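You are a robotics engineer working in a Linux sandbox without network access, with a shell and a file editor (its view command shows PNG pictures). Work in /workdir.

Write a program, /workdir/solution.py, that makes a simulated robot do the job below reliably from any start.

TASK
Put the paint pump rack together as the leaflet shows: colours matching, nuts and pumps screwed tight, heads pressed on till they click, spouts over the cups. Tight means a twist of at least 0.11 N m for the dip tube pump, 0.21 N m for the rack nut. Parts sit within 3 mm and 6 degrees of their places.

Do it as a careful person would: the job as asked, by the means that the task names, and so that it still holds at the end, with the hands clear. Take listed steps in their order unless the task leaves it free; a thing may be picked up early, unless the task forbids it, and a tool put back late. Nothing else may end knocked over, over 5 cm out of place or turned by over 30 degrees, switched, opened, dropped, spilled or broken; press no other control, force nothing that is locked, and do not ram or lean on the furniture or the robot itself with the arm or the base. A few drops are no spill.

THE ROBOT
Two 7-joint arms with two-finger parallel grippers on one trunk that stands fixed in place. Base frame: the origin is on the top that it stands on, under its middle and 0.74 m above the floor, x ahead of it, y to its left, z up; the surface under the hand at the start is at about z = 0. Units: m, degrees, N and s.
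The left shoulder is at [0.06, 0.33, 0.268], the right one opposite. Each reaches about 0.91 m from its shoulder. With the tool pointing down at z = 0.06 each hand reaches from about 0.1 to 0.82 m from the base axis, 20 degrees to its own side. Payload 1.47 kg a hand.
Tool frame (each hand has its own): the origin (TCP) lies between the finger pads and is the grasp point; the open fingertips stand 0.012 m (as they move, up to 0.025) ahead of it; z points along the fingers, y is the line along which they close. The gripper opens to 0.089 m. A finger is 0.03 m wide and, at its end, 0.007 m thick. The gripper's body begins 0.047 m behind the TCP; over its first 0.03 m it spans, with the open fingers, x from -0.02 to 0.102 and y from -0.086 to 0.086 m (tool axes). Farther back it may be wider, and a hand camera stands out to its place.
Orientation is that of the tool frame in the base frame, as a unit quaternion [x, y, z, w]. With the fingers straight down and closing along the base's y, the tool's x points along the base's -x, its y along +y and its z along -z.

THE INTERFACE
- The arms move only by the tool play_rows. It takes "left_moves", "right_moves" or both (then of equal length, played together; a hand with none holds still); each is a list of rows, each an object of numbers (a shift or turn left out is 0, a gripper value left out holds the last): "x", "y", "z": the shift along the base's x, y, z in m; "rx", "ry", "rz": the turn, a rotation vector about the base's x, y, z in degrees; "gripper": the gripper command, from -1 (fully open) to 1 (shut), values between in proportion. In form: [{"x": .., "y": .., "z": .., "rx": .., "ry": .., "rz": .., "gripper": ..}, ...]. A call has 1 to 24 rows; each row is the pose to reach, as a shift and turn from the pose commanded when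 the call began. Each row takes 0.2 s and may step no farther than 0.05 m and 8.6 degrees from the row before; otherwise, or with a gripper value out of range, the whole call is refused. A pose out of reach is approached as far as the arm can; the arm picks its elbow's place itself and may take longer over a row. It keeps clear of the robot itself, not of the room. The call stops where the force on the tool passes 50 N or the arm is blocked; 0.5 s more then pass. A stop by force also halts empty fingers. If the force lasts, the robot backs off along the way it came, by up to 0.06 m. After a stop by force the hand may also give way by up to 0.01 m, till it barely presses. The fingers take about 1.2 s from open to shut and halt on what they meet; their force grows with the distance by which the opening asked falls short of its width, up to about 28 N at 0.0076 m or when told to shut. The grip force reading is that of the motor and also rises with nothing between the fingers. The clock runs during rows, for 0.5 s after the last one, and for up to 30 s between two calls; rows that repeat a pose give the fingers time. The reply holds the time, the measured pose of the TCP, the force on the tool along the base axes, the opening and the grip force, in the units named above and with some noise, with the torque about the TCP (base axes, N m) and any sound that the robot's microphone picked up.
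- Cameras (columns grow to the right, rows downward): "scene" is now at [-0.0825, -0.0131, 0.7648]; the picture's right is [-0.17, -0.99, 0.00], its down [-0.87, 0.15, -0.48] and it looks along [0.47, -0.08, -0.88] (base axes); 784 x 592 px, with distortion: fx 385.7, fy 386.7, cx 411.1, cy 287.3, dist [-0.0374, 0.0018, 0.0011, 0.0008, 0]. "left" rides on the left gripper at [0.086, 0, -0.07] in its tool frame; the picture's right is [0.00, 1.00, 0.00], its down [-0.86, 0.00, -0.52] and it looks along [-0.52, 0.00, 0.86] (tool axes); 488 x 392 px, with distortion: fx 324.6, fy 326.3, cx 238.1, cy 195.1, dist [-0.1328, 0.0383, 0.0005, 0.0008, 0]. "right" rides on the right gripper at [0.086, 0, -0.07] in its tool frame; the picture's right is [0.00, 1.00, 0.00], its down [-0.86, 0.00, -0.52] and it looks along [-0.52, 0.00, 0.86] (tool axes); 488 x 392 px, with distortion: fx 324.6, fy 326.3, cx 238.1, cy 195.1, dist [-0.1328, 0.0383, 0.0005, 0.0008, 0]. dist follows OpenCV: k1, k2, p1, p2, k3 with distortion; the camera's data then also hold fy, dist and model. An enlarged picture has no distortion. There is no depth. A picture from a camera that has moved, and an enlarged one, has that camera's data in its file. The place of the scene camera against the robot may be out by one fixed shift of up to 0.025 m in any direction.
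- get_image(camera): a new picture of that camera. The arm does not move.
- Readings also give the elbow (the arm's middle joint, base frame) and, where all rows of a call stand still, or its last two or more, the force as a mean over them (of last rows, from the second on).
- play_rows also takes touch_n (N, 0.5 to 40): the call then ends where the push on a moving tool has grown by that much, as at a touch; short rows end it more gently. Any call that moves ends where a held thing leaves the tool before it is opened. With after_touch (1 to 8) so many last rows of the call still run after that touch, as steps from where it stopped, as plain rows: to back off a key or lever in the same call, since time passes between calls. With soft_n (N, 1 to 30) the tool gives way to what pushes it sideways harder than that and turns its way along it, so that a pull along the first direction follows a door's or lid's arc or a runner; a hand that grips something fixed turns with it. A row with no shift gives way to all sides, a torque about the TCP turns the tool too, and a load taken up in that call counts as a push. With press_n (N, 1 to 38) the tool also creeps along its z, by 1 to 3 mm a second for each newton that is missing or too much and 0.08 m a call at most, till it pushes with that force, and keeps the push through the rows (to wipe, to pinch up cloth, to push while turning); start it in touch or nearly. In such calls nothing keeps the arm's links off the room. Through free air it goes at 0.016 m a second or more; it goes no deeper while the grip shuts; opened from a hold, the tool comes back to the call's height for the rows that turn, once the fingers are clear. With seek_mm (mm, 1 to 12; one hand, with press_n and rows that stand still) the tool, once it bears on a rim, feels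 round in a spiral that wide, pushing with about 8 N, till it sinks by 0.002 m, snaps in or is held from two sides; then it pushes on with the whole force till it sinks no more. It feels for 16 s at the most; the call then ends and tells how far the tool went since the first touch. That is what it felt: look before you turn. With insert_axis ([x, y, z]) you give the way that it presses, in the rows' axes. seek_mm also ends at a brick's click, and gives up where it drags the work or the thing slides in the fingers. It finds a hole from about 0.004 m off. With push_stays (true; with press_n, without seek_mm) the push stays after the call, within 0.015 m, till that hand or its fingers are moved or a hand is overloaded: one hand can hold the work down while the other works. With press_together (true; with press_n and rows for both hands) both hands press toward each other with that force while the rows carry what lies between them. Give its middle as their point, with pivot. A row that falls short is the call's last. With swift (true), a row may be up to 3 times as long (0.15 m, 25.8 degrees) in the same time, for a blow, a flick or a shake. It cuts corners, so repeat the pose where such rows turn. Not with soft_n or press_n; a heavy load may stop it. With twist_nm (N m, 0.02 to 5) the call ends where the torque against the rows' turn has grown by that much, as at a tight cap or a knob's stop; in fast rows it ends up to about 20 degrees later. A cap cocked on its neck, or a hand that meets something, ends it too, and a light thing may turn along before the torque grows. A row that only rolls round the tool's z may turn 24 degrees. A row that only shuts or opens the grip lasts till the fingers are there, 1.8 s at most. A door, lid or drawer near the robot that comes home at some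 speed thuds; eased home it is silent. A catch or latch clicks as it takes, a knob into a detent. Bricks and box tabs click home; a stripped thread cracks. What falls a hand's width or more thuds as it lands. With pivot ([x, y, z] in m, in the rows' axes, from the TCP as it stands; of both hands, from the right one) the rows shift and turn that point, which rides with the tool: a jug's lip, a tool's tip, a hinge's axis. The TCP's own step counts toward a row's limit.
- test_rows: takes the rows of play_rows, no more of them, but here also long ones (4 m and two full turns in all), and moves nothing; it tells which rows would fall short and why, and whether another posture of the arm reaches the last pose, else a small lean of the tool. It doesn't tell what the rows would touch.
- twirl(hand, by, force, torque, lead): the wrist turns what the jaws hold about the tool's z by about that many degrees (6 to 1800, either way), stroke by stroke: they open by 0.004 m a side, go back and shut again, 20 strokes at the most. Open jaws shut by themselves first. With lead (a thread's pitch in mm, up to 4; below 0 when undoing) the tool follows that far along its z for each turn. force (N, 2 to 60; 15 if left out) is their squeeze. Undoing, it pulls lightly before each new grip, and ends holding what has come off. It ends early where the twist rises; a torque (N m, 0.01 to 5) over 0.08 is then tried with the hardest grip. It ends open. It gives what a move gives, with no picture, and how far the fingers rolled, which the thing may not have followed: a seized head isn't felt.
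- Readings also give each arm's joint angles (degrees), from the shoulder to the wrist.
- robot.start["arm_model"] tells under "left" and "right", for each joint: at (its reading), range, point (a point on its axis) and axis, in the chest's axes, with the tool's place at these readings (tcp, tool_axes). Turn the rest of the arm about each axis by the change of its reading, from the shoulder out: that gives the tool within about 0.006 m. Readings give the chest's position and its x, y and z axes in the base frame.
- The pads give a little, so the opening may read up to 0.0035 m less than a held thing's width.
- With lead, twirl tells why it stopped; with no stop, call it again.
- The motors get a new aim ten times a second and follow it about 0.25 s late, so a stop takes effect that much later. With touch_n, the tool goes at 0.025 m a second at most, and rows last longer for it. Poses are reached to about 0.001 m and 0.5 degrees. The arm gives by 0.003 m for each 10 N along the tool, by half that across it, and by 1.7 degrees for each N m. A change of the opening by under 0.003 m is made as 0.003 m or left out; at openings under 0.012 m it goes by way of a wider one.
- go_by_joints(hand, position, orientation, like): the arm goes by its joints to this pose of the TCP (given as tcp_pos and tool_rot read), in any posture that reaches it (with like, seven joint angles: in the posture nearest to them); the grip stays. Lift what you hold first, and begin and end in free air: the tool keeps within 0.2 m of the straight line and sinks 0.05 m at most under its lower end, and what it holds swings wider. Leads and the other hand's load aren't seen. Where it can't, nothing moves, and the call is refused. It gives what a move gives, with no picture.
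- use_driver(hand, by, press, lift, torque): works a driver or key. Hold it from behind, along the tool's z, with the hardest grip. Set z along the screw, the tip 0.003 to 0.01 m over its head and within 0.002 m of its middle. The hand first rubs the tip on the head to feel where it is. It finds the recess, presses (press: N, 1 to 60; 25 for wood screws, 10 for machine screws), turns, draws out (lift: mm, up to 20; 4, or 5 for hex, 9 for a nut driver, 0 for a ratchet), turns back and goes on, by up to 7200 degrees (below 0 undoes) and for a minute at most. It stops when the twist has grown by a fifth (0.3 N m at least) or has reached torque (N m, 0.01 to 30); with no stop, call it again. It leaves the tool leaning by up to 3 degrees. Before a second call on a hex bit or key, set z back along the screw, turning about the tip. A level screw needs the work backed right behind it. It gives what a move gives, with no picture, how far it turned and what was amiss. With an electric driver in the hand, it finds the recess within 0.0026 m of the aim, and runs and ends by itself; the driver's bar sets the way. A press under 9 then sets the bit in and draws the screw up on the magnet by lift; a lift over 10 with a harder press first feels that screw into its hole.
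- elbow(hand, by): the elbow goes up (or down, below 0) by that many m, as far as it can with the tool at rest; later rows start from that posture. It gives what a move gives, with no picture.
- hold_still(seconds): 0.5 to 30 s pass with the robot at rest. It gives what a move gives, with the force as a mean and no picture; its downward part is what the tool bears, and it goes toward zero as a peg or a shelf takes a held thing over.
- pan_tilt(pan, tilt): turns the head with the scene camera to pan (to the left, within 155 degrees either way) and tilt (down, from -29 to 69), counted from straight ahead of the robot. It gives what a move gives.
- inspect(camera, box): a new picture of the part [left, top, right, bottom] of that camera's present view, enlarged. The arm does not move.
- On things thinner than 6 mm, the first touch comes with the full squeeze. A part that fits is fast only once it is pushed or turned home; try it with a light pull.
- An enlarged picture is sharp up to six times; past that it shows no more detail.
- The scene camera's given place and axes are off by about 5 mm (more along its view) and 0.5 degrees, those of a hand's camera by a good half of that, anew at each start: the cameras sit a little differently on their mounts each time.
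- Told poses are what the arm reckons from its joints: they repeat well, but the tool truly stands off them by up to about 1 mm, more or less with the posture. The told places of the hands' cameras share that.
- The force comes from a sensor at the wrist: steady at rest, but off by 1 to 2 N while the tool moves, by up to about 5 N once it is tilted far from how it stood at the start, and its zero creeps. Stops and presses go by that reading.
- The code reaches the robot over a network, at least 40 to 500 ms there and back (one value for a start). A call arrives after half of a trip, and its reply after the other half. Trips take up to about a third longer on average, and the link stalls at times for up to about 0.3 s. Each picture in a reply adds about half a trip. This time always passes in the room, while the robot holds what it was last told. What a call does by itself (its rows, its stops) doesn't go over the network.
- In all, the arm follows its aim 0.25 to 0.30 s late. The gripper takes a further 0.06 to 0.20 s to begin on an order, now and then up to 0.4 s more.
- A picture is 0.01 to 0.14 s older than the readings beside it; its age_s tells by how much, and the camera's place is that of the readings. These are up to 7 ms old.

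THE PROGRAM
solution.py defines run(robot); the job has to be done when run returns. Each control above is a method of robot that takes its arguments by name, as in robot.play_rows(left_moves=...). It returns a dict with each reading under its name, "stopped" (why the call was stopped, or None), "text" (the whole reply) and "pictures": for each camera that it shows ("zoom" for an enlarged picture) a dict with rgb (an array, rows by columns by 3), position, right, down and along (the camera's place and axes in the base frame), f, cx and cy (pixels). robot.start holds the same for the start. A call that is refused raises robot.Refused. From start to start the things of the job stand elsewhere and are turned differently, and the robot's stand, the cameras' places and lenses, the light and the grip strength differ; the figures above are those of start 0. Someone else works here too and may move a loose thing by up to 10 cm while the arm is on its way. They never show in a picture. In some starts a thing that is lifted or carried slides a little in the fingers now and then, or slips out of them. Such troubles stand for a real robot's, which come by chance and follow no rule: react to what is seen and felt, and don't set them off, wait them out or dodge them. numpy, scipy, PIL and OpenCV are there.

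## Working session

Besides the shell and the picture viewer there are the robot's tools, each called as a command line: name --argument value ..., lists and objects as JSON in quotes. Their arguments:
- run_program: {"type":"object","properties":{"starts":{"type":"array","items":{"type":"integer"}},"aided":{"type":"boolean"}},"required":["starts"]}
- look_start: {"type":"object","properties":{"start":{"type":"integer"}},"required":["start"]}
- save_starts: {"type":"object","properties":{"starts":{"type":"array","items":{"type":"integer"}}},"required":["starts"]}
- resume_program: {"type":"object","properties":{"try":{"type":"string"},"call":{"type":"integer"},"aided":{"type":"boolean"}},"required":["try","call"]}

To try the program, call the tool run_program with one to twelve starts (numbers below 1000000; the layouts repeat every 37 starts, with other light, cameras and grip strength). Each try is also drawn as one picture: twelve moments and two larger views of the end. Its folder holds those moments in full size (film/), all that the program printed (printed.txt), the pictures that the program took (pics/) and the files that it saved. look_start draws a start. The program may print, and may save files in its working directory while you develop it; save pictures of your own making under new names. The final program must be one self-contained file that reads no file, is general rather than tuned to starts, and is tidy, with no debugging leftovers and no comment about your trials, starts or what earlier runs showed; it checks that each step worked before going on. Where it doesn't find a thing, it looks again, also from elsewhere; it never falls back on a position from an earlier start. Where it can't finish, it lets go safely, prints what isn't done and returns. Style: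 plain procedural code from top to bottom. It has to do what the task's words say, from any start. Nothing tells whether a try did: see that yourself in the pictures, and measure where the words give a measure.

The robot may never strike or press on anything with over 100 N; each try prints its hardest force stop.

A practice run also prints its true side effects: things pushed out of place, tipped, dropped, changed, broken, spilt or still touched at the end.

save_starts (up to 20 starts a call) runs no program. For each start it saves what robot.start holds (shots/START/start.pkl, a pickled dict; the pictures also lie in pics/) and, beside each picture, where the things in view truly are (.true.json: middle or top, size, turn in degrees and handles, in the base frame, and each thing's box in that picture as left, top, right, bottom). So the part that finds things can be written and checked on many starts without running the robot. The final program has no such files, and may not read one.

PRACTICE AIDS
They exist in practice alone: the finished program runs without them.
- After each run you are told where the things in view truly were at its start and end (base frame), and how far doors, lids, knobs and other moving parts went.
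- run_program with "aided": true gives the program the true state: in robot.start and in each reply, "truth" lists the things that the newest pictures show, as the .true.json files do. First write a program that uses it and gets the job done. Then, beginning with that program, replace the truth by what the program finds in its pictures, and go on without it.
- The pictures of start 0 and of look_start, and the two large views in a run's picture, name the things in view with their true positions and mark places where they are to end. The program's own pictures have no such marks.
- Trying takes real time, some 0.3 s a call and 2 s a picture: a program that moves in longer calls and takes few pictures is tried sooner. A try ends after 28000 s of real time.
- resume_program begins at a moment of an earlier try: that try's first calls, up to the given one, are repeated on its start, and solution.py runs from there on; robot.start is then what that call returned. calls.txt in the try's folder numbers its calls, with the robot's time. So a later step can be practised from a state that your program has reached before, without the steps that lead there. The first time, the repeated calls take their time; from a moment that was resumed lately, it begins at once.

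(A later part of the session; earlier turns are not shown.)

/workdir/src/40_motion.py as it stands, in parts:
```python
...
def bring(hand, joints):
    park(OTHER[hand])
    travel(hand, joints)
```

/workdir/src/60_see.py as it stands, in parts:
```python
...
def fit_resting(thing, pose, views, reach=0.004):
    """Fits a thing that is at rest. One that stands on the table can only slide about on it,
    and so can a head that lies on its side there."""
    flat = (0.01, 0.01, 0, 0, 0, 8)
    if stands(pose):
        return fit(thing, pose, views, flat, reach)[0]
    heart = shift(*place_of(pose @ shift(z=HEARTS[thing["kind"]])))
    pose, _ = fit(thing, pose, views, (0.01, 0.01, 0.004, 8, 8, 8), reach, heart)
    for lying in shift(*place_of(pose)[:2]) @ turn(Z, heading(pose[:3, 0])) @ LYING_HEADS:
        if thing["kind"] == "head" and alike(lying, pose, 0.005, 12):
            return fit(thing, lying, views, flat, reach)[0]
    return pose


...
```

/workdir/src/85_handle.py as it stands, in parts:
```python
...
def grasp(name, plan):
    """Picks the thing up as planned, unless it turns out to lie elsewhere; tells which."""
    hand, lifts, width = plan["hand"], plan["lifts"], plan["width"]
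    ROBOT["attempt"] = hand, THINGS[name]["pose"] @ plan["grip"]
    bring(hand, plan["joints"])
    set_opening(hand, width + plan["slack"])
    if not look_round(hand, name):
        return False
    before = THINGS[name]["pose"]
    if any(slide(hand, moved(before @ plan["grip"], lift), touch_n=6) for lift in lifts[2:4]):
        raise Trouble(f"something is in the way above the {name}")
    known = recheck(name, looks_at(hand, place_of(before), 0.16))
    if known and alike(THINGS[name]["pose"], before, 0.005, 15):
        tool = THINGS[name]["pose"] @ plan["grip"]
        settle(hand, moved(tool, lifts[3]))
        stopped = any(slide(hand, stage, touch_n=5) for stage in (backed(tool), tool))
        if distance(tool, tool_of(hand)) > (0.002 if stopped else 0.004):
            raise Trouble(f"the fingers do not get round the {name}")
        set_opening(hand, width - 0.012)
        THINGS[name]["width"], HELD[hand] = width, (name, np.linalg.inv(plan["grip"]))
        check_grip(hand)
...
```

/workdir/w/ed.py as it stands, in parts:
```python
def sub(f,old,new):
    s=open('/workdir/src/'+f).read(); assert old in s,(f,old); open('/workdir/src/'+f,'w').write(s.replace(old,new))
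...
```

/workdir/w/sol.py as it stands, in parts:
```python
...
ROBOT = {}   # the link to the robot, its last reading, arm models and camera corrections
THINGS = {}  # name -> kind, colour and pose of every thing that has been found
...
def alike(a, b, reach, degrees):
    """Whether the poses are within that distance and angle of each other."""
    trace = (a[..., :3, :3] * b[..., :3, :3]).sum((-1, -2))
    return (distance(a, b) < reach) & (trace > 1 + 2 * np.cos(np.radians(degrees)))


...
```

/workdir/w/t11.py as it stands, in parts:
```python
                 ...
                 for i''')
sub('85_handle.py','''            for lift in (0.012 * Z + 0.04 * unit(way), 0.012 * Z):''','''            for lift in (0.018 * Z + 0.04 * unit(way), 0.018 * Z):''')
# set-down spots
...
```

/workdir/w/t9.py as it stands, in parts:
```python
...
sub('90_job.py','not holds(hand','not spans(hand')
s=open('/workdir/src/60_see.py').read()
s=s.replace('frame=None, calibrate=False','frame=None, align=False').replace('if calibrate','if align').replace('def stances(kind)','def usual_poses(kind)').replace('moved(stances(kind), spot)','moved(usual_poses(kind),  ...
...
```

```bash
cd /workdir/w; cp -r ../src src_bak10; cat > e1.py <<'E'
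from ed import *
sub('60_see.py','alike(lying, pose, 0.005, 12)','alike(lying, pose, 0.008, 12)')
sub('85_handle.py','''    ROBOT["attempt"] = hand, THINGS[name]["pose"] @ plan["grip"]
    bring(hand, plan["joints"])''','''    planned = THINGS[name]["pose"]
    ROBOT["attempt"] = hand, planned @ plan["grip"]
    bring(hand, plan["joints"])''')
sub('85_handle.py','''    if known and alike(THINGS[name]["pose"], before, 0.005, 15):''','''    if known and alike(THINGS[name]["pose"], np.array([planned, before]), 0.005, 15).any():''')
E
cat ed.py; python3 e1.py; diff -r src_bak10 ../src; python3 build.py aid.py log.py; cat ../src/40_motion.py ../src/70_find.py
```

```text
def sub(f,old,new):
    s=open('/workdir/src/'+f).read(); assert old in s,(f,old); open('/workdir/src/'+f,'w').write(s.replace(old,new))
def between(f,a,b,new):
    s=open('/workdir/src/'+f).read(); i=s.index(a); j=s.index(b,i+1) if b else len(s); open('/workdir/src/'+f,'w').write(s[:i]+new+s[j:])
diff -r src_bak10/60_see.py ../src/60_see.py
269c269
<         if thing["kind"] == "head" and alike(lying, pose, 0.005, 12):
---
>         if thing["kind"] == "head" and alike(lying, pose, 0.008, 12):
diff -r src_bak10/85_handle.py ../src/85_handle.py
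51c51,52
<     ROBOT["attempt"] = hand, THINGS[name]["pose"] @ plan["grip"]
---
>     planned = THINGS[name]["pose"]
>     ROBOT["attempt"] = hand, planned @ plan["grip"]
60c61
<     if known and alike(THINGS[name]["pose"], before, 0.005, 15):
---
>     if known and alike(THINGS[name]["pose"], np.array([planned, before]), 0.005, 15).any():
2534 lines
# ---------------------------------------------------------------- moving

def command(name, **arguments):
    reply = getattr(ROBOT["link"], name)(**arguments)
    if "left_tcp_pos" in reply:
        ROBOT["reading"] = reply
    ROBOT["sounds"] += "".join(reply["text"].partition("heard:")[2].splitlines()[:1])
    return reply


def tool_of(hand):
    pose = shift(*ROBOT["reading"][hand + "_tcp_pos"])
    pose[:3, :3] = Rotation.from_quat(ROBOT["reading"][hand + "_tool_rot"]).as_matrix()
    return pose


def joints_of(hand):
    return np.array(ROBOT["reading"][hand + "_joint angles"])


def opening_of(hand):
    return ROBOT["reading"][hand + "_width"]


def play(hand, rows, **options):
    return command("play_rows", **{hand + "_moves": rows}, **options)


def set_opening(hand, opening):
    play(hand, [{"gripper": float(np.clip(1 - 2 * opening / FULL_OPEN, -1, 1))}])


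def row_of(by, spin):
    return dict(zip(("x", "y", "z", "rx", "ry", "rz"), np.r_[by, spin].tolist()))


def slide(hand, target, step=0.03, **options):
    """Moves the tool along a straight line, and tells whether something stopped it."""
    by, spin = difference(target, tool_of(hand))
    count = int(np.clip(np.ceil(max(length(by) / step, length(spin) / 6)), 1, 24))
    rows = [row_of(by * i / count, spin * i / count) for i in range(1, count + 1)]
    return bool(play(hand, rows, **options)["stopped"])


def settle(hand, target, step=0.03):
    """Moves the tool through free air till it stands exactly at the target."""
    for _ in range(3):
        by, spin = difference(target, tool_of(hand))
        if length(by) < 0.0003 and length(spin) < 0.2:
            return
        slide(hand, target, step)
    if distance(target, tool_of(hand)) > 0.002:
        raise Trouble(f"the {hand} hand falls short of its aim")


def rise(hand, height, step=0.03):
    slide(hand, moved(tool_of(hand), height * Z), step)


def way_cost(hand, start, end, solids):
    """What it costs to go straight from one posture to another; tight ways cost much."""
    joints = np.linspace(start, end, int(np.abs(end - start).max() / 3) + 4)
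    tools, gaps = forward(hand, joints)[0], gap_at(hand, joints, solids)
    if gaps.min() < min(0.012, gaps[0] - 0.002, gaps[-1] - 0.002):
        return np.inf
    tilt = np.ptp(angle_between((tools @ HELD[hand][1])[:, :3, 2], Z)) if hand in HELD else 0
    travelled = distance(tools[1:], tools[:-1]).sum()
    tightness = np.mean(np.maximum(1 - gaps / 0.05, 0) ** 2)
    return 0.25 + np.abs(end - start).max() / 200 + tilt / 30 + travelled * (0.5 + 60 * tightness)


def cheapest_way(hand, stops, solids):
    """The best chain of stops that leads from the first one to the second, or None."""
    costs, ways, done = np.r_[0, np.full(len(stops) - 1, np.inf)], {0: []}, []
    while 1 not in done:
        i = min(set(range(len(stops))) - set(done), key=costs.__getitem__)
        if np.isinf(costs[i]):
            return None
        done.append(i)
        for j in set(range(len(stops))) - set(done):
            if costs[i] + 0.25 * (1 + (j != 1)) < min(costs[j] + 0.25 * (j != 1), costs[1]):
                cost = costs[i] + way_cost(hand, stops[i], stops[j], solids)
                if cost < costs[j]:
                    costs[j], ways[j] = cost, ways[i] + [stops[j]]
    return ways[1]


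def find_way(hand, goal):
    """The postures by way of which the arm gets to the goal posture. Stops above both ends
    are tried first, and then stops that are strewn round the straight way as well."""
    solids = obstacles(hand, joints_of(OTHER[hand]))
    ends = np.array([joints_of(hand), goal])
    twice = np.r_[ends, ends]
    higher = moved(forward(hand, twice)[0], np.outer([0.1, 0.1, 0.2, 0.2], Z))
    higher, reached = inverse(hand, higher, twice, 12)
    aloft = [(azimuth, -25, 0, bend, 0, 60, spin) for bend in (60, 105)
             for azimuth, spin in (ends[0, ::6], ends[1, ::6], (20, ends[:, 6].mean()))]
    strewn = np.repeat(np.linspace(*ends, 4), 100, 0)
    strewn = RANDOM.permutation(strewn + RANDOM.normal(0, 22, strewn.shape))
    strewn = strewn[(joint_room(hand, strewn).min(1) > 8) & (gap_at(hand, strewn, solids) > 0.03)]
    for count in (0, 20, 60):
        way = cheapest_way(hand, np.r_[ends, higher[reached], aloft, strewn[:count]], solids)
        if way:
            return way
    raise Trouble(f"the {hand} arm finds no free way")


def hop(hand, goal, splits=3):
    """Goes by the joints, in parts where the tool would stray far from a straight line."""
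    joints = np.linspace(joints_of(hand), goal, 9)
    tools = forward(hand, joints)[0]
    places = place_of(tools)
    stray = length(places - np.linspace(places[0], places[-1], 9)).max()
    if not splits or (stray < 0.15 and places[:, 2].min() > places[::8, 2].min() - 0.03):
        try:
            reply = command("go_by_joints", hand=hand, position=places[-1].tolist(),
                            orientation=Rotation.from_matrix(tools[-1, :3, :3]).as_quat().tolist(),
                            like=goal.tolist())
        except ROBOT["link"].Refused as refusal:
            if not splits:
                raise Trouble(f"the {hand} arm cannot go there: {refusal}") from None
        else:
            if reply["stopped"]:
                raise Trouble(f"the {hand} arm was stopped: {reply['stopped']}")
            return
    hop(hand, joints[4], splits - 1)
    hop(hand, goal, splits - 1)


def travel(hand, goal):
    for joints in find_way(hand, goal):
        hop(hand, joints)


def park(hand):
    """Stands the arm upright over its foot, out of the way of the other one."""
    if np.abs(joints_of(hand) - PARKED)[[1, 3, 5]].max() > 15:
        travel(hand, PARKED)


def bring(hand, joints):
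    park(OTHER[hand])
    travel(hand, joints)
# ---------------------------------------------------------------- finding things

SURE = 0.3  # the least agreement at which a thing counts as seen
WANTED = {**{name: (name, None) for name in ("rack", "leaflet", "stand")},
          **{f"{colour} bottle": ("bottle", colour) for colour in COLOURS},
          "plate": ("plate", None),
          **{f"{colour} head": ("head", colour) for colour in COLOURS},
          **{f"{colour} pump": ("pump", colour) for colour in COLOURS},
          **{f"nut {i}": ("nut", None) for i in (1, 2)},
          **{f"cup {i}": ("cup", None) for i in (1, 2, 3)}}


def new_thing(name):
    return dict(zip(("kind", "colour"), WANTED[name]))


def around(point, reach):
    return [(middle - reach, middle + reach) for middle in point[:2]]


def table_area():
    y = place_of(THINGS["rack"]["pose"])[1]
    return (-0.03, 0.75), (y - 0.7, y + 0.7)


def seats_of(name):
    """The free places at which the part may come to rest on the rack."""
    kind, colour = WANTED[name]
    ys = {"plate": [0], "nut": POST_Y, "cup": [*POCKET_Y.values()]}.get(kind) or [POCKET_Y[colour]]
    taken = [part["seat"][1, 3] for other, part in THINGS.items()
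             if part["kind"] == kind and "seat" in part and other != name]
    ys = [y for y in ys if all(abs(y - other) > 0.02 for other in taken)]
    return (THINGS["rack"]["pose"] @ shift(RING_X * (kind == "cup"), ys, FITS[kind][1])
            @ turn(Z, 180))


def berths(name):
    """The places at which a loose part may stick in something: its seats, or holes of the stand."""
    if WANTED[name][0] == "pump" and "stand" in THINGS:
        return np.r_[seats_of(name), THINGS["stand"]["pose"] @ shift(0, STAND_HOLES, STAND_TOP)]
    return seats_of(name)


def sticks(name, poses):
    near = distance(poses[..., None, :, :], berths(name)).min(-1) < 0.014
    return near & (poses[..., 2, 2] > 0.8)


def may_rest(name, poses, tolerance):
    """Whether the part would lie on something without cutting into it, or stick in a berth."""
    balls = thing_balls(WANTED[name][0])
    balls = balls[np.linspace(0, len(balls) - 1, 20).astype(int)]
    solids = thing_solids((name,)) + robot_solids(0) + TABLE
    gaps, lower = (solids_gap(balls_at(moved(poses, -down * Z), balls), solids)
                   for down in (0, 0.02))
    return (gaps > -tolerance) & (lower < np.minimum(gaps, 0) - 0.001) | sticks(name, poses)


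def likely_hearts(name, views, area, count):
    """Random points just off a surface, most of them where all pictures show the part's colour."""
    kind, colour = WANTED[name]
    tint = {"nut": "dark", "cup": "light"}.get(kind, colour)
    xs, ys, zs = (np.arange(*span, 0.007) for span in (*area, (0.004, 0.19)))
    points = np.stack(combinations(xs, ys, zs), -1)
    gaps = solids_gap(np.c_[points, np.zeros(len(points))][:, None], thing_solids((name,)) + TABLE)
    points = points[(gaps > min(0.4 * HEARTS[kind], 0.012)) & (gaps < 0.035)]
    sums, counts = np.zeros((2, len(points)))
    for view in views:
        pixels = project(view, points)
        shows = in_sight(view, points, pixels)
        edges = cv2.GaussianBlur(length(edge_field(view["image"], 1)), (0, 0), 10)
        signs = ramp(edges, 0, 0.15) * (colour_share(view["image"], tint) if tint else 1)
        sums += shows * sample(np.float32(cv2.blur(signs, (7, 7))), pixels)
        counts += shows
    weights = (sums / (counts + 0.7)) ** 5 + 1e-12
    return points[RANDOM.choice(len(points), count, p=weights / weights.sum())]


def shaken(poses, metres, degrees):
    """The poses, each shifted and turned at random by anything up to about that much."""
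    by, spin = RANDOM.normal(size=(2, len(poses), 3)) / 20 ** RANDOM.random((2, len(poses), 3))
    steps = shift(*(metres * by).T)
    steps[:, :3, :3] = Rotation.from_rotvec(degrees * spin, degrees=True).as_matrix()
    return poses @ steps


def backdrop_of(view):
    """The view with all loose parts blanked out."""
    cover(view, [name for name, thing in THINGS.items() if thing["kind"] in HEARTS])
    bare = view["hides"]
    cover(view)
    parts = cv2.dilate(np.uint8(view["hides"] < bare), np.ones((7, 7)))
    return dict(view, hides=np.where(parts, 0, bare))


def merits(name, poses, views, slack):
    """The evidence for each pose; for a handled part, less what showed there before."""
    thing = THINGS.get(name) or new_thing(name)
    scores = evidence(thing, poses, views, slack)
    if name in ROBOT["handled"]:
        best = np.argsort(-scores)[:3000]
        scores[best] -= 0.6 * np.maximum(evidence(thing, poses[best], ROBOT["backdrop"], slack), 0)
    return scores


def fallen_candidates(name, views, area):
    """Poses at which a part may lie anyhow: random guesses, of which the best are bred on."""
    kind, count = WANTED[name][0], 50000
    heart, body = shift(z=HEARTS[kind]), shift(z=-HEARTS[kind])
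    yaws, rolls, reach = 360 * RANDOM.random(count), 90 * RANDOM.integers(4, size=count), 0.012
    if kind == "plate":
        yaws, rolls = heading(THINGS["rack"]["pose"][:3, 0]), 0
        reach = np.array([0.012, 0.1, 0.012])
    poses = (shift(*likely_hearts(name, views, area, count).T) @ turn(Z, yaws)
             @ turn(Y, RANDOM.choice((0, 90, 90, 90, 180), count)) @ turn(Z, rolls))
    stuck = np.repeat(berths(name), 1000, 0) @ heart
    poses = np.r_[shaken(poses, 0.006, 50), shaken(stuck, 0.02, 50)]
    for slack, keep in ((0.004, 300), (0.003, 150), (0.002, 80), (0.002, 40), (0.0015, 8)):
        inside = np.abs(place_of(poses)[:, :2] - np.mean(area, 1)) < np.ptp(area, axis=1) / 2
        poses = poses[inside.all(1) & may_rest(name, poses @ body, 0.004 + slack)]
        if not len(poses):
            return []
        poses = poses[np.argsort(-merits(name, poses @ body, views, slack))]
        cells = np.c_[place_of(poses) / 0.012, 2 * poses[:, :3, 2]].round()
        best = poses[np.sort(np.unique(cells, axis=0, return_index=True)[1])[:keep]]
        poses = np.r_[best, shaken(np.repeat(best, 6000 // keep, 0), reach, 60)]
    return [fit_resting(new_thing(name), pose, views, 0.003) for pose in best @ body]


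def note(name, pose):
    """Notes a thing's pose; what has been put on the rack goes along with it."""
    if name == "plate" and pose[2, 2] < 0:
        pose = pose @ shift(z=0.008) @ turn(Y, 180)
    THINGS.setdefault(name, new_thing(name))["pose"] = pose
    if name == "rack":
        for thing in THINGS.values():
            if "seat" in thing:
                thing["pose"] = pose @ thing["seat"]


def best_match(name, views, area, fallen=False):
    """The evidence for the thing's likeliest pose within the area, and that pose."""
    thing = THINGS.get(name) or new_thing(name)
    for view in views:
        cover(view, (name,))
    poses = plain_candidates(thing, views, area)
    if thing["kind"] in HEARTS:
        if fallen or thing["kind"] == "pump":
            poses += fallen_candidates(name, views, area)
        poses = [pose for pose in poses if may_rest(name, pose, 0.006)]
    if not poses:
        return 0, None
    scores = merits(name, np.array(poses), views, 0.0006) * [1 + 0.1 * stands(p) for p in poses]
    return scores.max(), poses[scores.argmax()]


def search(name, views, area, fallen=False, least=SURE):
    """Notes where the pictures show the thing within the area, and tells whether they do."""
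    score, pose = best_match(name, views, area, fallen)
    if score > least:
        note(name, pose)
    return score > least


def align_cameras(views):
    """Corrects the cameras' places till all of them agree on the rack."""
    rack = THINGS["rack"]
    for reach in (0.008, 0.003):
        for view in views:
            cover(view)
        rack["pose"], _ = fit(rack, rack["pose"], views, (0.01, 0.01, 0, 0, 0, 3), reach,
                              align=True)


def calibrate(views):
    """Finds the rack with the hands' cameras, and by it where the head's camera truly is."""
    rough = THINGS["rack"]["pose"]
    close = [view for view in views if view["camera"] in HANDS]
    if not search("rack", close, around(place_of(rough), 0.07)):
        raise Trouble("the hands' cameras do not see the rack")
    error = place_of(THINGS["rack"]["pose"]) - place_of(rough)
    remount("scene", shift(*error @ ROBOT["lenses"]["scene"]["told"][:3, :3]), views)
    align_cameras(views)


def search_table(views):
    """Looks for all that is still missing, and tells what has not been found."""
    for name in WANTED:
        if name not in THINGS:
            search(name, views, table_area())
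    return [name for name in WANTED if name not in THINGS]
```

run_program --starts '[595,596,597,598,599,608,612,618,621,625]'

```text
start 595: the program ran to its end; ended at 2255 s after 1053 calls; force stops 0; side effects: none; picture: runs/055_start595/film.png
truly, at the start (base frame, m): pump rack base middle [0.376, 0.071, 0.066], turned -89.0 degrees; square bottle middle [0.129, 0.17, 0.061], turned 138.0 degrees; drip cup middle [0.373, 0.326, 0.02], turned 108.0 degrees; square bottle middle [0.323, 0.55, 0.061], turned -19.0 degrees; square bottle middle [0.464, 0.454, 0.061], turned -68.0 degrees; drip cup middle [0.251, 0.378, 0.02], turned 169.0 degrees; neck plate middle [0.228, 0.041, 0.004], turned -88.0 degrees; dip tube pump middle [0.503, -0.484, 0.019], turned 132.0 degrees; pump head middle [0.161, -0.067, 0.014], turned 179.0 degrees; dip tube pump middle [0.412, -0.306, 0.082], turned 96.0 degrees; pump head middle [0.087, 0.032, 0.014], turned -13.0 degrees; dip tube pump middle [0.357, -0.352, 0.019], turned -16.0 degrees; pump head middle [0.272, -0.293, 0.014], turned 174.0 degrees; rack nut middle [0.291, 0.313, 0.01], turned 24.0 degrees; rack nut middle [0.103, -0.121, 0.01], turned 102.0 degrees; leaflet middle [0.582, 0.073, 0.133], turned -97.0 degrees
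truly, at the end (base frame, m): pump rack base middle [0.375, 0.071, 0.066], turned -89.0 degrees; square bottle middle [0.397, 0.156, 0.078], turned -178.0 degrees; drip cup middle [0.342, -0.015, 0.037], turned -40.0 degrees; square bottle middle [0.398, 0.071, 0.078], turned -178.0 degrees; drip cup middle [0.339, 0.156, 0.037], turned -78.0 degrees; square bottle middle [0.4, -0.014, 0.078], turned -179.0 degrees; drip cup middle [0.341, 0.07, 0.037], turned 105.0 degrees; neck plate middle [0.399, 0.07, 0.118], turned -89.0 degrees; dip tube pump middle [0.397, 0.156, 0.102], turned -168.0 degrees; pump head middle [0.374, 0.156, 0.174], turned -89.0 degrees; dip tube pump middle [0.399, 0.071, 0.102], turned 129.0 degrees; pump head middle [0.375, 0.07, 0.174], turned -89.0 degrees; dip tube pump middle [0.4, -0.014, 0.102], turned -170.0 degrees; pump head middle [0.377, -0.014, 0.174], turned -89.0 degrees; rack nut middle [0.402, -0.079, 0.132], turned 83.0 degrees; rack nut middle [0.396, 0.221, 0.132], turned -43.0 degrees
red bottle: the red bottle is not between the fingers as it should be
cup 1: the cup 1 is not between the fingers as it should be
yellow head: the right arm was stopped: stopped (right hand): the held thing left the tool; the commanded pose is now the measured one
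The rack is put together.

start 596: the program ran to its end; ended at 1718 s after 844 calls; force stops 0; side effects: none; picture: runs/055_start596/film.png
truly, at the start (base frame, m): pump rack base middle [0.412, 0.189, 0.066], turned -96.0 degrees; square bottle middle [0.448, 0.632, 0.061], turned -142.0 degrees; drip cup middle [0.185, 0.385, 0.02], turned 103.0 degrees; drip cup middle [0.313, 0.445, 0.02], turned -119.0 degrees; square bottle middle [0.4, 0.489, 0.061], turned 132.0 degrees; drip cup middle [0.252, 0.361, 0.02], turned -161.0 degrees; neck plate middle [0.271, 0.147, 0.004], turned -88.0 degrees; dip tube pump middle [0.156, -0.162, 0.019], turned -50.0 degrees; pump head middle [0.247, -0.281, 0.014], turned -99.0 degrees; dip tube pump middle [0.327, -0.282, 0.019], turned -121.0 degrees; pump head middle [0.177, -0.089, 0.014], turned -96.0 degrees; dip tube pump middle [0.225, -0.166, 0.017], turned -37.0 degrees; pump head middle [0.16, 0.002, 0.014], turned -133.0 degrees; rack nut middle [0.172, 0.282, 0.01], turned 50.0 degrees; rack nut middle [0.481, -0.033, 0.01], turned -147.0 degrees; drying stand middle [0.362, -0.153, 0.054], turned -92.0 degrees
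truly, at the end (base frame, m): pump rack base middle [0.412, 0.189, 0.066], turned -96.0 degrees; square bottle middle [0.445, 0.271, 0.078], turned 85.0 degrees; drip cup middle [0.37, 0.108, 0.037], turned -83.0 degrees; square bottle middle [0.436, 0.187, 0.078], turned 85.0 degrees; drip cup middle [0.378, 0.193, 0.037], turned 56.0 degrees; square bottle middle [0.427, 0.103, 0.078], turned 85.0 degrees; drip cup middle [0.387, 0.277, 0.037], turned 118.0 degrees; neck plate middle [0.436, 0.187, 0.118], turned -96.0 degrees; dip tube pump middle [0.445, 0.271, 0.102], turned -134.0 degrees; pump head middle [0.422, 0.274, 0.173], turned -96.0 degrees; dip tube pump middle [0.436, 0.187, 0.102], turned -64.0 degrees; pump head middle [0.413, 0.189, 0.174], turned -96.0 degrees; dip tube pump middle [0.427, 0.103, 0.102], turned -145.0 degrees; pump head middle [0.404, 0.105, 0.173], turned -96.0 degrees; rack nut middle [0.452, 0.336, 0.132], turned -151.0 degrees; rack nut middle [0.42, 0.038, 0.132], turned -6.0 degrees
The rack is put together.

start 597: the program ran to its end; ended at 1923 s after 938 calls; force stops 0; side effects: none; picture: runs/055_start597/film.png
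truly, at the start (base frame, m): pump rack base middle [0.39, 0.05, 0.066], turned -90.0 degrees; square bottle middle [0.482, 0.465, 0.061], turned -40.0 degrees; drip cup middle [0.443, 0.289, 0.02], turned 60.0 degrees; square bottle middle [0.57, 0.342, 0.061], turned 137.0 degrees; drip cup middle [0.318, 0.428, 0.02], turned -50.0 degrees; square bottle middle [0.324, 0.346, 0.061], turned -122.0 degrees; drip cup middle [0.095, 0.037, 0.02], turned -119.0 degrees; neck plate middle [0.234, -0.007, 0.004], turned -98.0 degrees; dip tube pump middle [0.4, -0.432, 0.019], turned 38.0 degrees; pump head middle [0.109, -0.19, 0.014], turned 64.0 degrees; dip tube pump middle [0.475, -0.422, 0.019], turned 52.0 degrees; pump head middle [0.135, -0.052, 0.014], turned -176.0 degrees; dip tube pump middle [0.252, -0.121, 0.019], turned 12.0 degrees; pump head middle [0.234, -0.254, 0.014], turned -158.0 degrees; rack nut middle [0.149, 0.216, 0.01], turned 154.0 degrees; rack nut middle [0.369, -0.257, 0.01], turned -58.0 degrees
truly, at the end (base frame, m): pump rack base middle [0.389, 0.05, 0.066], turned -90.0 degrees; square bottle middle [0.413, 0.134, 0.078], turned 1.0 degrees; drip cup middle [0.354, -0.035, 0.037], turned -135.0 degrees; square bottle middle [0.412, 0.05, 0.078], turned 91.0 degrees; drip cup middle [0.355, 0.05, 0.037], turned -78.0 degrees; square bottle middle [0.412, -0.035, 0.078], turned -179.0 degrees; drip cup middle [0.355, 0.135, 0.037], turned 22.0 degrees; neck plate middle [0.412, 0.051, 0.118], turned -90.0 degrees; dip tube pump middle [0.413, 0.134, 0.102], turned -162.0 degrees; pump head middle [0.39, 0.135, 0.174], turned -91.0 degrees; dip tube pump middle [0.412, 0.05, 0.102], turned -152.0 degrees; pump head middle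 [0.389, 0.05, 0.174], turned -90.0 degrees; dip tube pump middle [0.412, -0.035, 0.102], turned -163.0 degrees; pump head middle [0.389, -0.035, 0.174], turned -90.0 degrees; rack nut middle [0.413, 0.2, 0.132], turned -96.0 degrees; rack nut middle [0.412, -0.1, 0.132], turned -24.0 degrees
cup 3: the cup 3 is not between the fingers as it should be
The rack is put together.

start 598: the program ran to its end; ended at 1873 s after 974 calls; force stops 0; side effects: none; picture: runs/055_start598/film.png
truly, at the start (base frame, m): pump rack base middle [0.395, 0.14, 0.066], turned -88.0 degrees; square bottle middle [0.512, 0.583, 0.061], turned 158.0 degrees; drip cup middle [0.264, 0.499, 0.02], turned 27.0 degrees; square bottle middle [0.62, 0.362, 0.061], turned -87.0 degrees; drip cup middle [0.477, 0.455, 0.02], turned 117.0 degrees; square bottle middle [0.254, 0.608, 0.061], turned -85.0 degrees; drip cup middle [0.307, 0.421, 0.02], turned 7.0 degrees; neck plate middle [0.217, 0.145, 0.004], turned -112.0 degrees; dip tube pump middle [0.377, -0.356, 0.019], turned 171.0 degrees; pump head middle [0.178, -0.234, 0.014], turned -68.0 degrees; dip tube pump middle [0.528, -0.281, 0.015], turned 85.0 degrees; pump head middle [0.29, -0.218, 0.014], turned 172.0 degrees; dip tube pump middle [0.528, -0.187, 0.019], turned 159.0 degrees; pump head middle [0.307, -0.099, 0.014], turned 15.0 degrees; rack nut middle [0.375, 0.427, 0.01], turned -120.0 degrees; rack nut middle [0.2, -0.062, 0.01], turned 176.0 degrees
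truly, at the end (base frame, m): pump rack base middle [0.394, 0.14, 0.066], turned -88.0 degrees; square bottle middle [0.414, 0.226, 0.078], turned -178.0 degrees; drip cup middle [0.36, 0.138, 0.037], turned 170.0 degrees; square bottle middle [0.418, 0.141, 0.078], turned -87.0 degrees; drip cup middle [0.356, 0.223, 0.037], turned -19.0 degrees; square bottle middle [0.422, 0.056, 0.078], turned -177.0 degrees; drip cup middle [0.364, 0.053, 0.037], turned 174.0 degrees; neck plate middle [0.418, 0.142, 0.118], turned -87.0 degrees; dip tube pump middle [0.414, 0.226, 0.102], turned -177.0 degrees; pump head middle [0.391, 0.225, 0.175], turned -88.0 degrees; dip tube pump middle [0.418, 0.141, 0.102], turned 154.0 degrees; pump head middle [0.395, 0.14, 0.174], turned -87.0 degrees; dip tube pump middle [0.422, 0.056, 0.102], turned 169.0 degrees; pump head middle [0.399, 0.055, 0.173], turned -87.0 degrees; rack nut middle [0.425, -0.009, 0.132], turned -86.0 degrees; rack nut middle [0.412, 0.291, 0.132], turned 6.0 degrees
nut 1: the left arm was stopped: stopped (left hand): the held thing left the tool; the commanded pose is now the measured one
nut 1: the left arm was stopped: stopped (left hand): the held thing left the tool; the commanded pose is now the measured one
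cup 2: the cup 2 is not between the fingers as it should be
The rack is put together.

start 599: the program ran to its end; ended at 1647 s after 884 calls; force stops 0; side effects: none; picture: runs/055_start599/film.png
truly, at the start (base frame, m): pump rack base middle [0.388, 0.247, 0.066], turned -89.0 degrees; square bottle middle [0.532, 0.7, 0.061], turned 115.0 degrees; square bottle middle [0.493, 0.593, 0.061], turned 82.0 degrees; square bottle middle [0.316, 0.533, 0.061], turned 178.0 degrees; drip cup middle [0.364, 0.463, 0.02], turned 86.0 degrees; neck plate middle [0.273, 0.261, 0.004], turned -92.0 degrees; dip tube pump middle [0.099, 0.12, 0.019], turned 115.0 degrees; pump head middle [0.15, -0.068, 0.014], turned -55.0 degrees; dip tube pump middle [0.537, -0.152, 0.015], turned -37.0 degrees; pump head middle [0.12, 0.216, 0.014], turned 75.0 degrees; dip tube pump middle [0.308, -0.168, 0.015], turned 139.0 degrees; pump head middle [0.339, -0.019, 0.014], turned 23.0 degrees; rack nut middle [0.464, 0.507, 0.01], turned 52.0 degrees; rack nut middle [0.165, 0.069, 0.01], turned 110.0 degrees; drying stand middle [0.43, -0.055, 0.054], turned -89.0 degrees; leaflet middle [0.652, 0.306, 0.133], turned -96.0 degrees
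truly, at the end (base frame, m): pump rack base middle [0.389, 0.248, 0.066], turned -89.0 degrees; square bottle middle [0.412, 0.334, 0.078], turned 1.0 degrees; drip cup middle [0.354, 0.332, 0.037], turned -56.0 degrees; square bottle middle [0.413, 0.249, 0.078], turned 2.0 degrees; drip cup middle [0.355, 0.247, 0.037], turned 39.0 degrees; square bottle middle [0.415, 0.164, 0.078], turned 92.0 degrees; drip cup middle [0.357, 0.162, 0.037], turned -169.0 degrees; neck plate middle [0.414, 0.249, 0.118], turned -89.0 degrees; dip tube pump middle [0.412, 0.334, 0.102], turned -145.0 degrees; pump head middle [0.389, 0.333, 0.174], turned -89.0 degrees; dip tube pump middle [0.413, 0.249, 0.102], turned 171.0 degrees; pump head middle [0.391, 0.248, 0.174], turned -88.0 degrees; dip tube pump middle [0.415, 0.164, 0.102], turned 171.0 degrees; pump head middle [0.392, 0.163, 0.174], turned -88.0 degrees; rack nut middle [0.41, 0.399, 0.132], turned 164.0 degrees; rack nut middle [0.416, 0.099, 0.132], turned 34.0 degrees
plate: the plate is not between the fingers as it should be
The rack is put together.

start 608: the program ran to its end; ended at 1891 s after 830 calls; force stops 0; side effects: none; picture: runs/055_start608/film.png
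truly, at the start (base frame, m): pump rack base middle [0.41, 0.05, 0.066], turned -93.0 degrees; square bottle middle [0.555, 0.281, 0.061], turned 109.0 degrees; drip cup middle [0.367, 0.366, 0.02], turned -24.0 degrees; square bottle middle [0.468, 0.369, 0.061], turned 56.0 degrees; drip cup middle [0.196, 0.275, 0.02], turned 83.0 degrees; square bottle middle [0.331, 0.518, 0.061], turned -16.0 degrees; drip cup middle [0.102, 0.088, 0.02], turned 9.0 degrees; neck plate middle [0.29, 0.117, 0.004], turned -92.0 degrees; dip tube pump middle [0.216, -0.322, 0.019], turned 123.0 degrees; pump head middle [0.33, -0.317, 0.014], turned 180.0 degrees; dip tube pump middle [0.471, -0.338, 0.019], turned -173.0 degrees; pump head middle [0.197, -0.103, 0.014], turned 78.0 degrees; dip tube pump middle [0.252, 0.009, 0.018], turned 30.0 degrees; pump head middle [0.561, -0.272, 0.014], turned 84.0 degrees; rack nut middle [0.204, 0.045, 0.01], turned -148.0 degrees; rack nut middle [0.177, -0.18, 0.01], turned 133.0 degrees
truly, at the end (base frame, m): pump rack base middle [0.41, 0.05, 0.066], turned -93.0 degrees; square bottle middle [0.439, 0.133, 0.078], turned -2.0 degrees; drip cup middle [0.372, -0.033, 0.037], turned 152.0 degrees; square bottle middle [0.434, 0.049, 0.078], turned -3.0 degrees; drip cup middle [0.376, 0.051, 0.037], turned -130.0 degrees; square bottle middle [0.43, -0.037, 0.078], turned -93.0 degrees; drip cup middle [0.381, 0.137, 0.037], turned 95.0 degrees; neck plate middle [0.435, 0.048, 0.118], turned -93.0 degrees; dip tube pump middle [0.439, 0.133, 0.102], turned -148.0 degrees; pump head middle [0.416, 0.134, 0.173], turned -93.0 degrees; dip tube pump middle [0.434, 0.049, 0.102], turned -64.0 degrees; pump head middle [0.411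, 0.05, 0.173], turned -93.0 degrees; dip tube pump middle [0.43, -0.037, 0.102], turned -138.0 degrees; pump head middle [0.407, -0.035, 0.173], turned -93.0 degrees; rack nut middle [0.426, -0.101, 0.132], turned 52.0 degrees; rack nut middle [0.442, 0.198, 0.132], turned -55.0 degrees
The rack is put together.

start 612: the program ran to its end; ended at 2057 s after 1056 calls; force stops 0; side effects: none; picture: runs/055_start612/film.png
truly, at the start (base frame, m): pump rack base middle [0.411, -0.064, 0.066], turned -89.0 degrees; square bottle middle [0.601, 0.343, 0.061], turned -64.0 degrees; drip cup middle [0.567, 0.233, 0.02], turned 53.0 degrees; square bottle middle [0.4, 0.212, 0.061], turned 124.0 degrees; drip cup middle [0.131, 0.03, 0.02], turned -20.0 degrees; square bottle middle [0.391, 0.32, 0.061], turned 17.0 degrees; drip cup middle [0.215, 0.298, 0.02], turned 102.0 degrees; neck plate middle [0.258, 0.017, 0.004], turned -92.0 degrees; dip tube pump middle [0.414, -0.568, 0.019], turned 138.0 degrees; pump head middle [0.189, -0.305, 0.014], turned -56.0 degrees; dip tube pump middle [0.587, -0.469, 0.019], turned 9.0 degrees; pump head middle [0.308, -0.374, 0.014], turned 81.0 degrees; dip tube pump middle [0.271, -0.094, 0.027], turned 2.0 degrees; rack nut middle [0.117, 0.098, 0.01], turned -125.0 degrees; rack nut middle [0.137, -0.076, 0.01], turned 108.0 degrees; drying stand middle [0.435, -0.407, 0.054], turned -103.0 degrees
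truly, at the end (base frame, m): pump rack base middle [0.411, -0.064, 0.066], turned -89.0 degrees; square bottle middle [0.433, 0.022, 0.078], turned -178.0 degrees; drip cup middle [0.375, 0.021, 0.037], turned 54.0 degrees; square bottle middle [0.435, -0.063, 0.078], turned 91.0 degrees; drip cup middle [0.377, -0.065, 0.037], turned -169.0 degrees; square bottle middle [0.437, -0.149, 0.078], turned -88.0 degrees; drip cup middle [0.379, -0.149, 0.037], turned -62.0 degrees; neck plate middle [0.435, -0.063, 0.118], turned -89.0 degrees; dip tube pump middle [0.433, 0.022, 0.102], turned -174.0 degrees; pump head middle [0.41, 0.021, 0.173], turned -89.0 degrees; dip tube pump middle [0.435, -0.063, 0.102], turned 107.0 degrees; pump head middle [0.409, -0.064, 0.163], turned -87.0 degrees; dip tube pump middle [0.437, -0.149, 0.102], turned -87.0 degrees; rack nut middle [0.438, -0.213, 0.132], turned -119.0 degrees; rack nut middle [0.431, 0.087, 0.132], turned -87.0 degrees
yellow head: the yellow head does not click on
yellow head: the yellow head does not click on
yellow head: the yellow head does not click on
yellow head: the yellow head does not click on
yellow head: no hand gets at the yellow head from above
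yellow head: no hand gets at the yellow head from above
yellow head: no hand gets at the yellow head from above
yellow head: no hand gets at the yellow head from above
yellow head: no hand gets at the yellow head from above
yellow head: no hand gets at the yellow head from above
Not done: yellow head, blue head.

start 618: the program ran to its end; ended at 1876 s after 892 calls; force stops 0; side effects: none; picture: runs/055_start618/film.png
truly, at the start (base frame, m): pump rack base middle [0.393, 0.046, 0.066], turned -93.0 degrees; square bottle middle [0.417, 0.516, 0.061], turned -41.0 degrees; drip cup middle [0.094, 0.108, 0.02], turned 88.0 degrees; square bottle middle [0.528, 0.316, 0.061], turned 151.0 degrees; drip cup middle [0.359, 0.346, 0.02], turned -9.0 degrees; square bottle middle [0.26, 0.402, 0.061], turned 122.0 degrees; drip cup middle [0.436, 0.4, 0.02], turned 35.0 degrees; neck plate middle [0.264, 0.05, 0.004], turned -90.0 degrees; dip tube pump middle [0.48, -0.248, 0.019], turned 93.0 degrees; pump head middle [0.266, -0.346, 0.014], turned -140.0 degrees; dip tube pump middle [0.339, -0.156, 0.019], turned 132.0 degrees; pump head middle [0.174, 0.118, 0.014], turned 94.0 degrees; dip tube pump middle [0.156, -0.206, 0.015], turned 14.0 degrees; pump head middle [0.1, 0.029, 0.014], turned -168.0 degrees; rack nut middle [0.306, 0.287, 0.01], turned -175.0 degrees; rack nut middle [0.261, -0.225, 0.01], turned 176.0 degrees
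truly, at the end (base frame, m): pump rack base middle [0.393, 0.046, 0.066], turned -93.0 degrees; square bottle middle [0.421, 0.13, 0.078], turned 178.0 degrees; drip cup middle [0.359, 0.048, 0.037], turned -139.0 degrees; square bottle middle [0.417, 0.044, 0.078], turned 87.0 degrees; drip cup middle [0.363, 0.132, 0.037], turned -41.0 degrees; square bottle middle [0.413, -0.04, 0.078], turned -1.0 degrees; drip cup middle [0.356, -0.037, 0.037], turned -163.0 degrees; neck plate middle [0.418, 0.045, 0.118], turned -93.0 degrees; dip tube pump middle [0.421, 0.13, 0.102], turned -163.0 degrees; pump head middle [0.398, 0.131, 0.173], turned -93.0 degrees; dip tube pump middle [0.417, 0.044, 0.102], turned 12.0 degrees; pump head middle [0.394, 0.046, 0.174], turned -93.0 degrees; dip tube pump middle [0.413, -0.04, 0.102], turned -174.0 degrees; pump head middle [0.39, -0.039, 0.173], turned -93.0 degrees; rack nut middle [0.41, -0.105, 0.132], turned -101.0 degrees; rack nut middle [0.424, 0.195, 0.132], turned 61.0 degrees
red pump: something is in the way above the red pump
The rack is put together.

start 621: the program ran to its end; ended at 2026 s after 1008 calls; force stops 0; side effects: none; picture: runs/055_start621/film.png
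truly, at the start (base frame, m): pump rack base middle [0.348, 0.051, 0.066], turned -88.0 degrees; square bottle middle [0.291, 0.501, 0.061], turned -80.0 degrees; drip cup middle [0.287, 0.333, 0.02], turned -148.0 degrees; square bottle middle [0.468, 0.342, 0.061], turned -173.0 degrees; drip cup middle [0.102, 0.112, 0.02], turned 130.0 degrees; square bottle middle [0.392, 0.527, 0.061], turned 2.0 degrees; drip cup middle [0.187, 0.368, 0.02], turned -9.0 degrees; neck plate middle [0.228, 0.111, 0.004], turned -92.0 degrees; dip tube pump middle [0.231, -0.016, 0.016], turned -107.0 degrees; pump head middle [0.608, -0.323, 0.014], turned 14.0 degrees; dip tube pump middle [0.292, -0.459, 0.015], turned 19.0 degrees; pump head middle [0.236, -0.261, 0.014], turned 15.0 degrees; dip tube pump middle [0.23, -0.106, 0.019], turned -23.0 degrees; pump head middle [0.101, -0.144, 0.014], turned 177.0 degrees; rack nut middle [0.387, 0.295, 0.01], turned -86.0 degrees; rack nut middle [0.081, -0.024, 0.01], turned 130.0 degrees
truly, at the end (base frame, m): pump rack base middle [0.346, 0.051, 0.066], turned -88.0 degrees; square bottle middle [0.366, 0.136, 0.078], turned 2.0 degrees; drip cup middle [0.308, 0.135, 0.037], turned -145.0 degrees; square bottle middle [0.37, 0.051, 0.078], turned 91.0 degrees; drip cup middle [0.312, 0.049, 0.037], turned 179.0 degrees; square bottle middle [0.373, -0.033, 0.078], turned -176.0 degrees; drip cup middle [0.315, -0.036, 0.037], turned 159.0 degrees; neck plate middle [0.37, 0.051, 0.118], turned -88.0 degrees; dip tube pump middle [0.366, 0.136, 0.102], turned -118.0 degrees; pump head middle [0.343, 0.135, 0.173], turned -87.0 degrees; dip tube pump middle [0.37, 0.051, 0.102], turned -145.0 degrees; pump head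 middle [0.347, 0.05, 0.174], turned -87.0 degrees; dip tube pump middle [0.373, -0.033, 0.102], turned -178.0 degrees; pump head middle [0.35, -0.034, 0.174], turned -88.0 degrees; rack nut middle [0.363, 0.202, 0.132], turned -3.0 degrees; rack nut middle [0.376, -0.098, 0.132], turned -133.0 degrees
red bottle: the left arm was stopped: stopped (left hand): the held thing left the tool; the commanded pose is now the measured one
The rack is put together.

start 625: the program ran to its end; ended at 1894 s after 932 calls; force stops 0; side effects: none; picture: runs/055_start625/film.png
truly, at the start (base frame, m): pump rack base middle [0.397, 0.053, 0.066], turned -90.0 degrees; square bottle middle [0.382, 0.455, 0.061], turned 179.0 degrees; drip cup middle [0.274, 0.476, 0.02], turned 70.0 degrees; square bottle middle [0.318, 0.331, 0.061], turned 122.0 degrees; drip cup middle [0.57, 0.406, 0.02], turned 165.0 degrees; square bottle middle [0.195, 0.134, 0.061], turned -103.0 degrees; drip cup middle [0.39, 0.323, 0.02], turned -89.0 degrees; neck plate middle [0.272, -0.008, 0.004], turned -90.0 degrees; dip tube pump middle [0.499, -0.35, 0.019], turned 62.0 degrees; pump head middle [0.176, -0.259, 0.014], turned 95.0 degrees; dip tube pump middle [0.449, -0.221, 0.085], turned 163.0 degrees; pump head middle [0.309, -0.313, 0.014], turned -123.0 degrees; dip tube pump middle [0.282, 0.07, 0.016], turned 82.0 degrees; pump head middle [0.087, -0.134, 0.014], turned 160.0 degrees; rack nut middle [0.181, 0.363, 0.01], turned -107.0 degrees; rack nut middle [0.106, 0.076, 0.01], turned 10.0 degrees
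truly, at the end (base frame, m): pump rack base middle [0.397, 0.053, 0.066], turned -90.0 degrees; square bottle middle [0.421, 0.138, 0.078], turned 91.0 degrees; drip cup middle [0.363, 0.053, 0.037], turned -140.0 degrees; square bottle middle [0.421, 0.053, 0.078], turned 90.0 degrees; drip cup middle [0.363, -0.032, 0.037], turned -29.0 degrees; square bottle middle [0.421, -0.032, 0.078], turned -89.0 degrees; drip cup middle [0.363, 0.138, 0.037], turned -121.0 degrees; neck plate middle [0.422, 0.053, 0.118], turned -90.0 degrees; dip tube pump middle [0.421, 0.138, 0.102], turned -101.0 degrees; pump head middle [0.398, 0.138, 0.173], turned -90.0 degrees; dip tube pump middle [0.421, 0.053, 0.102], turned -166.0 degrees; pump head middle [0.398, 0.053, 0.174], turned -89.0 degrees; dip tube pump middle [0.421, -0.032, 0.102], turned 36.0 degrees; pump head middle [0.398, -0.032, 0.174], turned -91.0 degrees; rack nut middle [0.421, -0.097, 0.132], turned 168.0 degrees; rack nut middle [0.421, 0.203, 0.132], turned 95.0 degrees
The rack is put together.
```

```bash
cd /workdir/w; grep -A200 "CP red_head" ../runs/055_start612/log.txt | grep -v "None cpu" | cut -c1-210 | head -90
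```

```text
CP red_head 627 t 1497.2 real 1773
  1497  plan red head  ('left', 1.9, 0.014, 0.029, 'lean', 0, 'way', [0.0, 0.0, 0.03]) cpu 0.2
  1531   hold 0.62 ([0.3, -0.2, 0.0], [-0.0, 0.2, 0.7]) w 0.0283
  1538   hold 0.70 ([0.1, -0.2, 0.7], [-0.1, 0.1, 0.1]) w 0.0283
  1558   push False [0.3, 0.4, 6.1] F [1.2, 2.5, 19.3]
  1561   ! play_rows heard: snap
  1561   push True [0.1, 0.2, 10.6] F [3.1, 0.6, 16.9]
  1564   stem_enters True [1.4, -1.0, -10.0] F [3.2, -0.1, 2.7] w 0.0283  snap
  1567   seat red head ([-0.0, -0.4, 0.2], [-0.4, -0.1, -0.1]) score 0.79 seen 2.27
CP yellow_head 677 t 1567.2 real 1846
  1567  plan yellow head  ('right', 4.9, 0.014, 0.029, 'lean', 0, 'way', [0.0, 0.0, 0.03]) cpu 1.4
  1608   hold 0.68 ([-7.4, -0.3, -4.9], [-0.6, -1.6, 0.6]) w 0.0288
  1610   hold 0.65 ([0.1, -0.2, 0.2], [-0.2, 0.0, 0.0]) w 0.0288
  1617   hold 0.70 ([0.2, -0.0, 0.5], [0.0, 0.1, -0.0]) w 0.0288
  1632   push False [-0.3, 0.5, 3.9] F [-2.8, -0.1, 20.1]
  1636   stem_enters False [0.9, 0.7, -3.4] F [1.3, 1.2, 2.7] w 0.0288 
  1650   push False [-0.6, 0.5, 3.7] F [-1.3, 0.6, 22.1]
  1654   stem_enters False [0.7, 0.9, -3.7] F [1.1, 2.0, 3.8] w 0.0288 
  1666   push False [-0.4, 0.3, 4.0] F [-0.7, -0.2, 19.2]
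  1669   stem_enters False [2.7, 1.2, -4.3] F [0.2, 1.0, 1.3] w 0.0288 
  1681   push False [-0.2, 0.4, 4.2] F [-1.7, -0.5, 19.4]
  1684   stem_enters False [1.7, 1.4, -4.5] F [0.4, 0.8, 1.1] w 0.0288 
  1697   push False [-0.4, 0.3, 4.7] F [-1.4, -1.8, 20.7]
  1701   stem_enters False [1.3, 0.6, -4.7] F [1.0, 1.2, 2.9] w 0.0288 
  1714   push False [0.0, 0.3, 5.2] F [-1.8, -0.7, 19.2]
  1717   stem_enters False [0.7, 0.7, -4.7] F [0.7, 1.3, 2.8] w 0.0288 
  1731   push False [-0.2, 0.5, 4.9] F [-0.8, 0.5, 21.8]
  1735   stem_enters False [2.4, 1.7, -5.2] F [0.9, 1.3, 2.6] w 0.0288 
  1748   push False [-0.4, 0.5, 4.9] F [-1.6, -1.5, 19.3]
  1751   stem_enters False [0.3, 0.4, -4.6] F [1.0, 1.5, 1.8] w 0.0288 
  1765   push False [0.4, 0.5, 6.8] F [-4.3, 1.5, 19.8]
  1768   stem_enters False [0.7, 1.2, -7.0] F [-0.3, 1.2, 1.8] w 0.0288 
  1784   push False [1.8, 0.9, 9.0] F [-5.9, 0.9, 19.7]
  1785   push False [2.8, -1.2, 17.5] F [-6.9, 0.9, 10.8]
  1787   stem_enters True [0.0, 0.9, -17.1] F [-5.5, -0.4, 3.3] w 0.0288 
  1820   push False [-0.2, 0.6, -8.4] F [-5.9, -0.3, 45.1]
yellow head: the yellow head does not click on
CP recover 894 t 1826.7 real 2304
CP yellow_head 895 t 1829.9 real 2307
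  1893   push False [-0.1, 0.7, -8.0] F [-7.1, 0.4, 46.4]
yellow head: the yellow head does not click on
CP recover 948 t 1901.0 real 2402
CP yellow_head 949 t 1904.3 real 2405
  1964   push False [0.7, -0.5, -8.3] F [-8.2, 0.5, 46.4]
yellow head: the yellow head does not click on
CP recover 998 t 1971.9 real 2492
CP yellow_head 999 t 1975.4 real 2495
  2039   push False [0.1, -0.4, -8.0] F [-7.5, 0.7, 48.2]
yellow head: the yellow head does not click on
CP recover 1053 t 2048.0 real 2590
CP yellow_head 1054 t 2051.3 real 2592
yellow head: no hand gets at the yellow head from above
CP recover 1054 t 2051.3 real 2592
CP yellow_head 1054 t 2051.3 real 2592
yellow head: no hand gets at the yellow head from above
CP recover 1054 t 2051.3 real 2592
CP yellow_head 1054 t 2051.3 real 2592
yellow head: no hand gets at the yellow head from above
CP recover 1054 t 2051.3 real 2592
CP yellow_head 1054 t 2051.3 real 2592
yellow head: no hand gets at the yellow head from above
CP recover 1054 t 2051.3 real 2592
CP yellow_head 1054 t 2051.3 real 2592
yellow head: no hand gets at the yellow head from above
CP recover 1054 t 2051.3 real 2592
CP yellow_head 1054 t 2051.3 real 2592
yellow head: no hand gets at the yellow head from above
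Not done: yellow head, blue head.
CP end 1056 t 2057.1 real 2596
```

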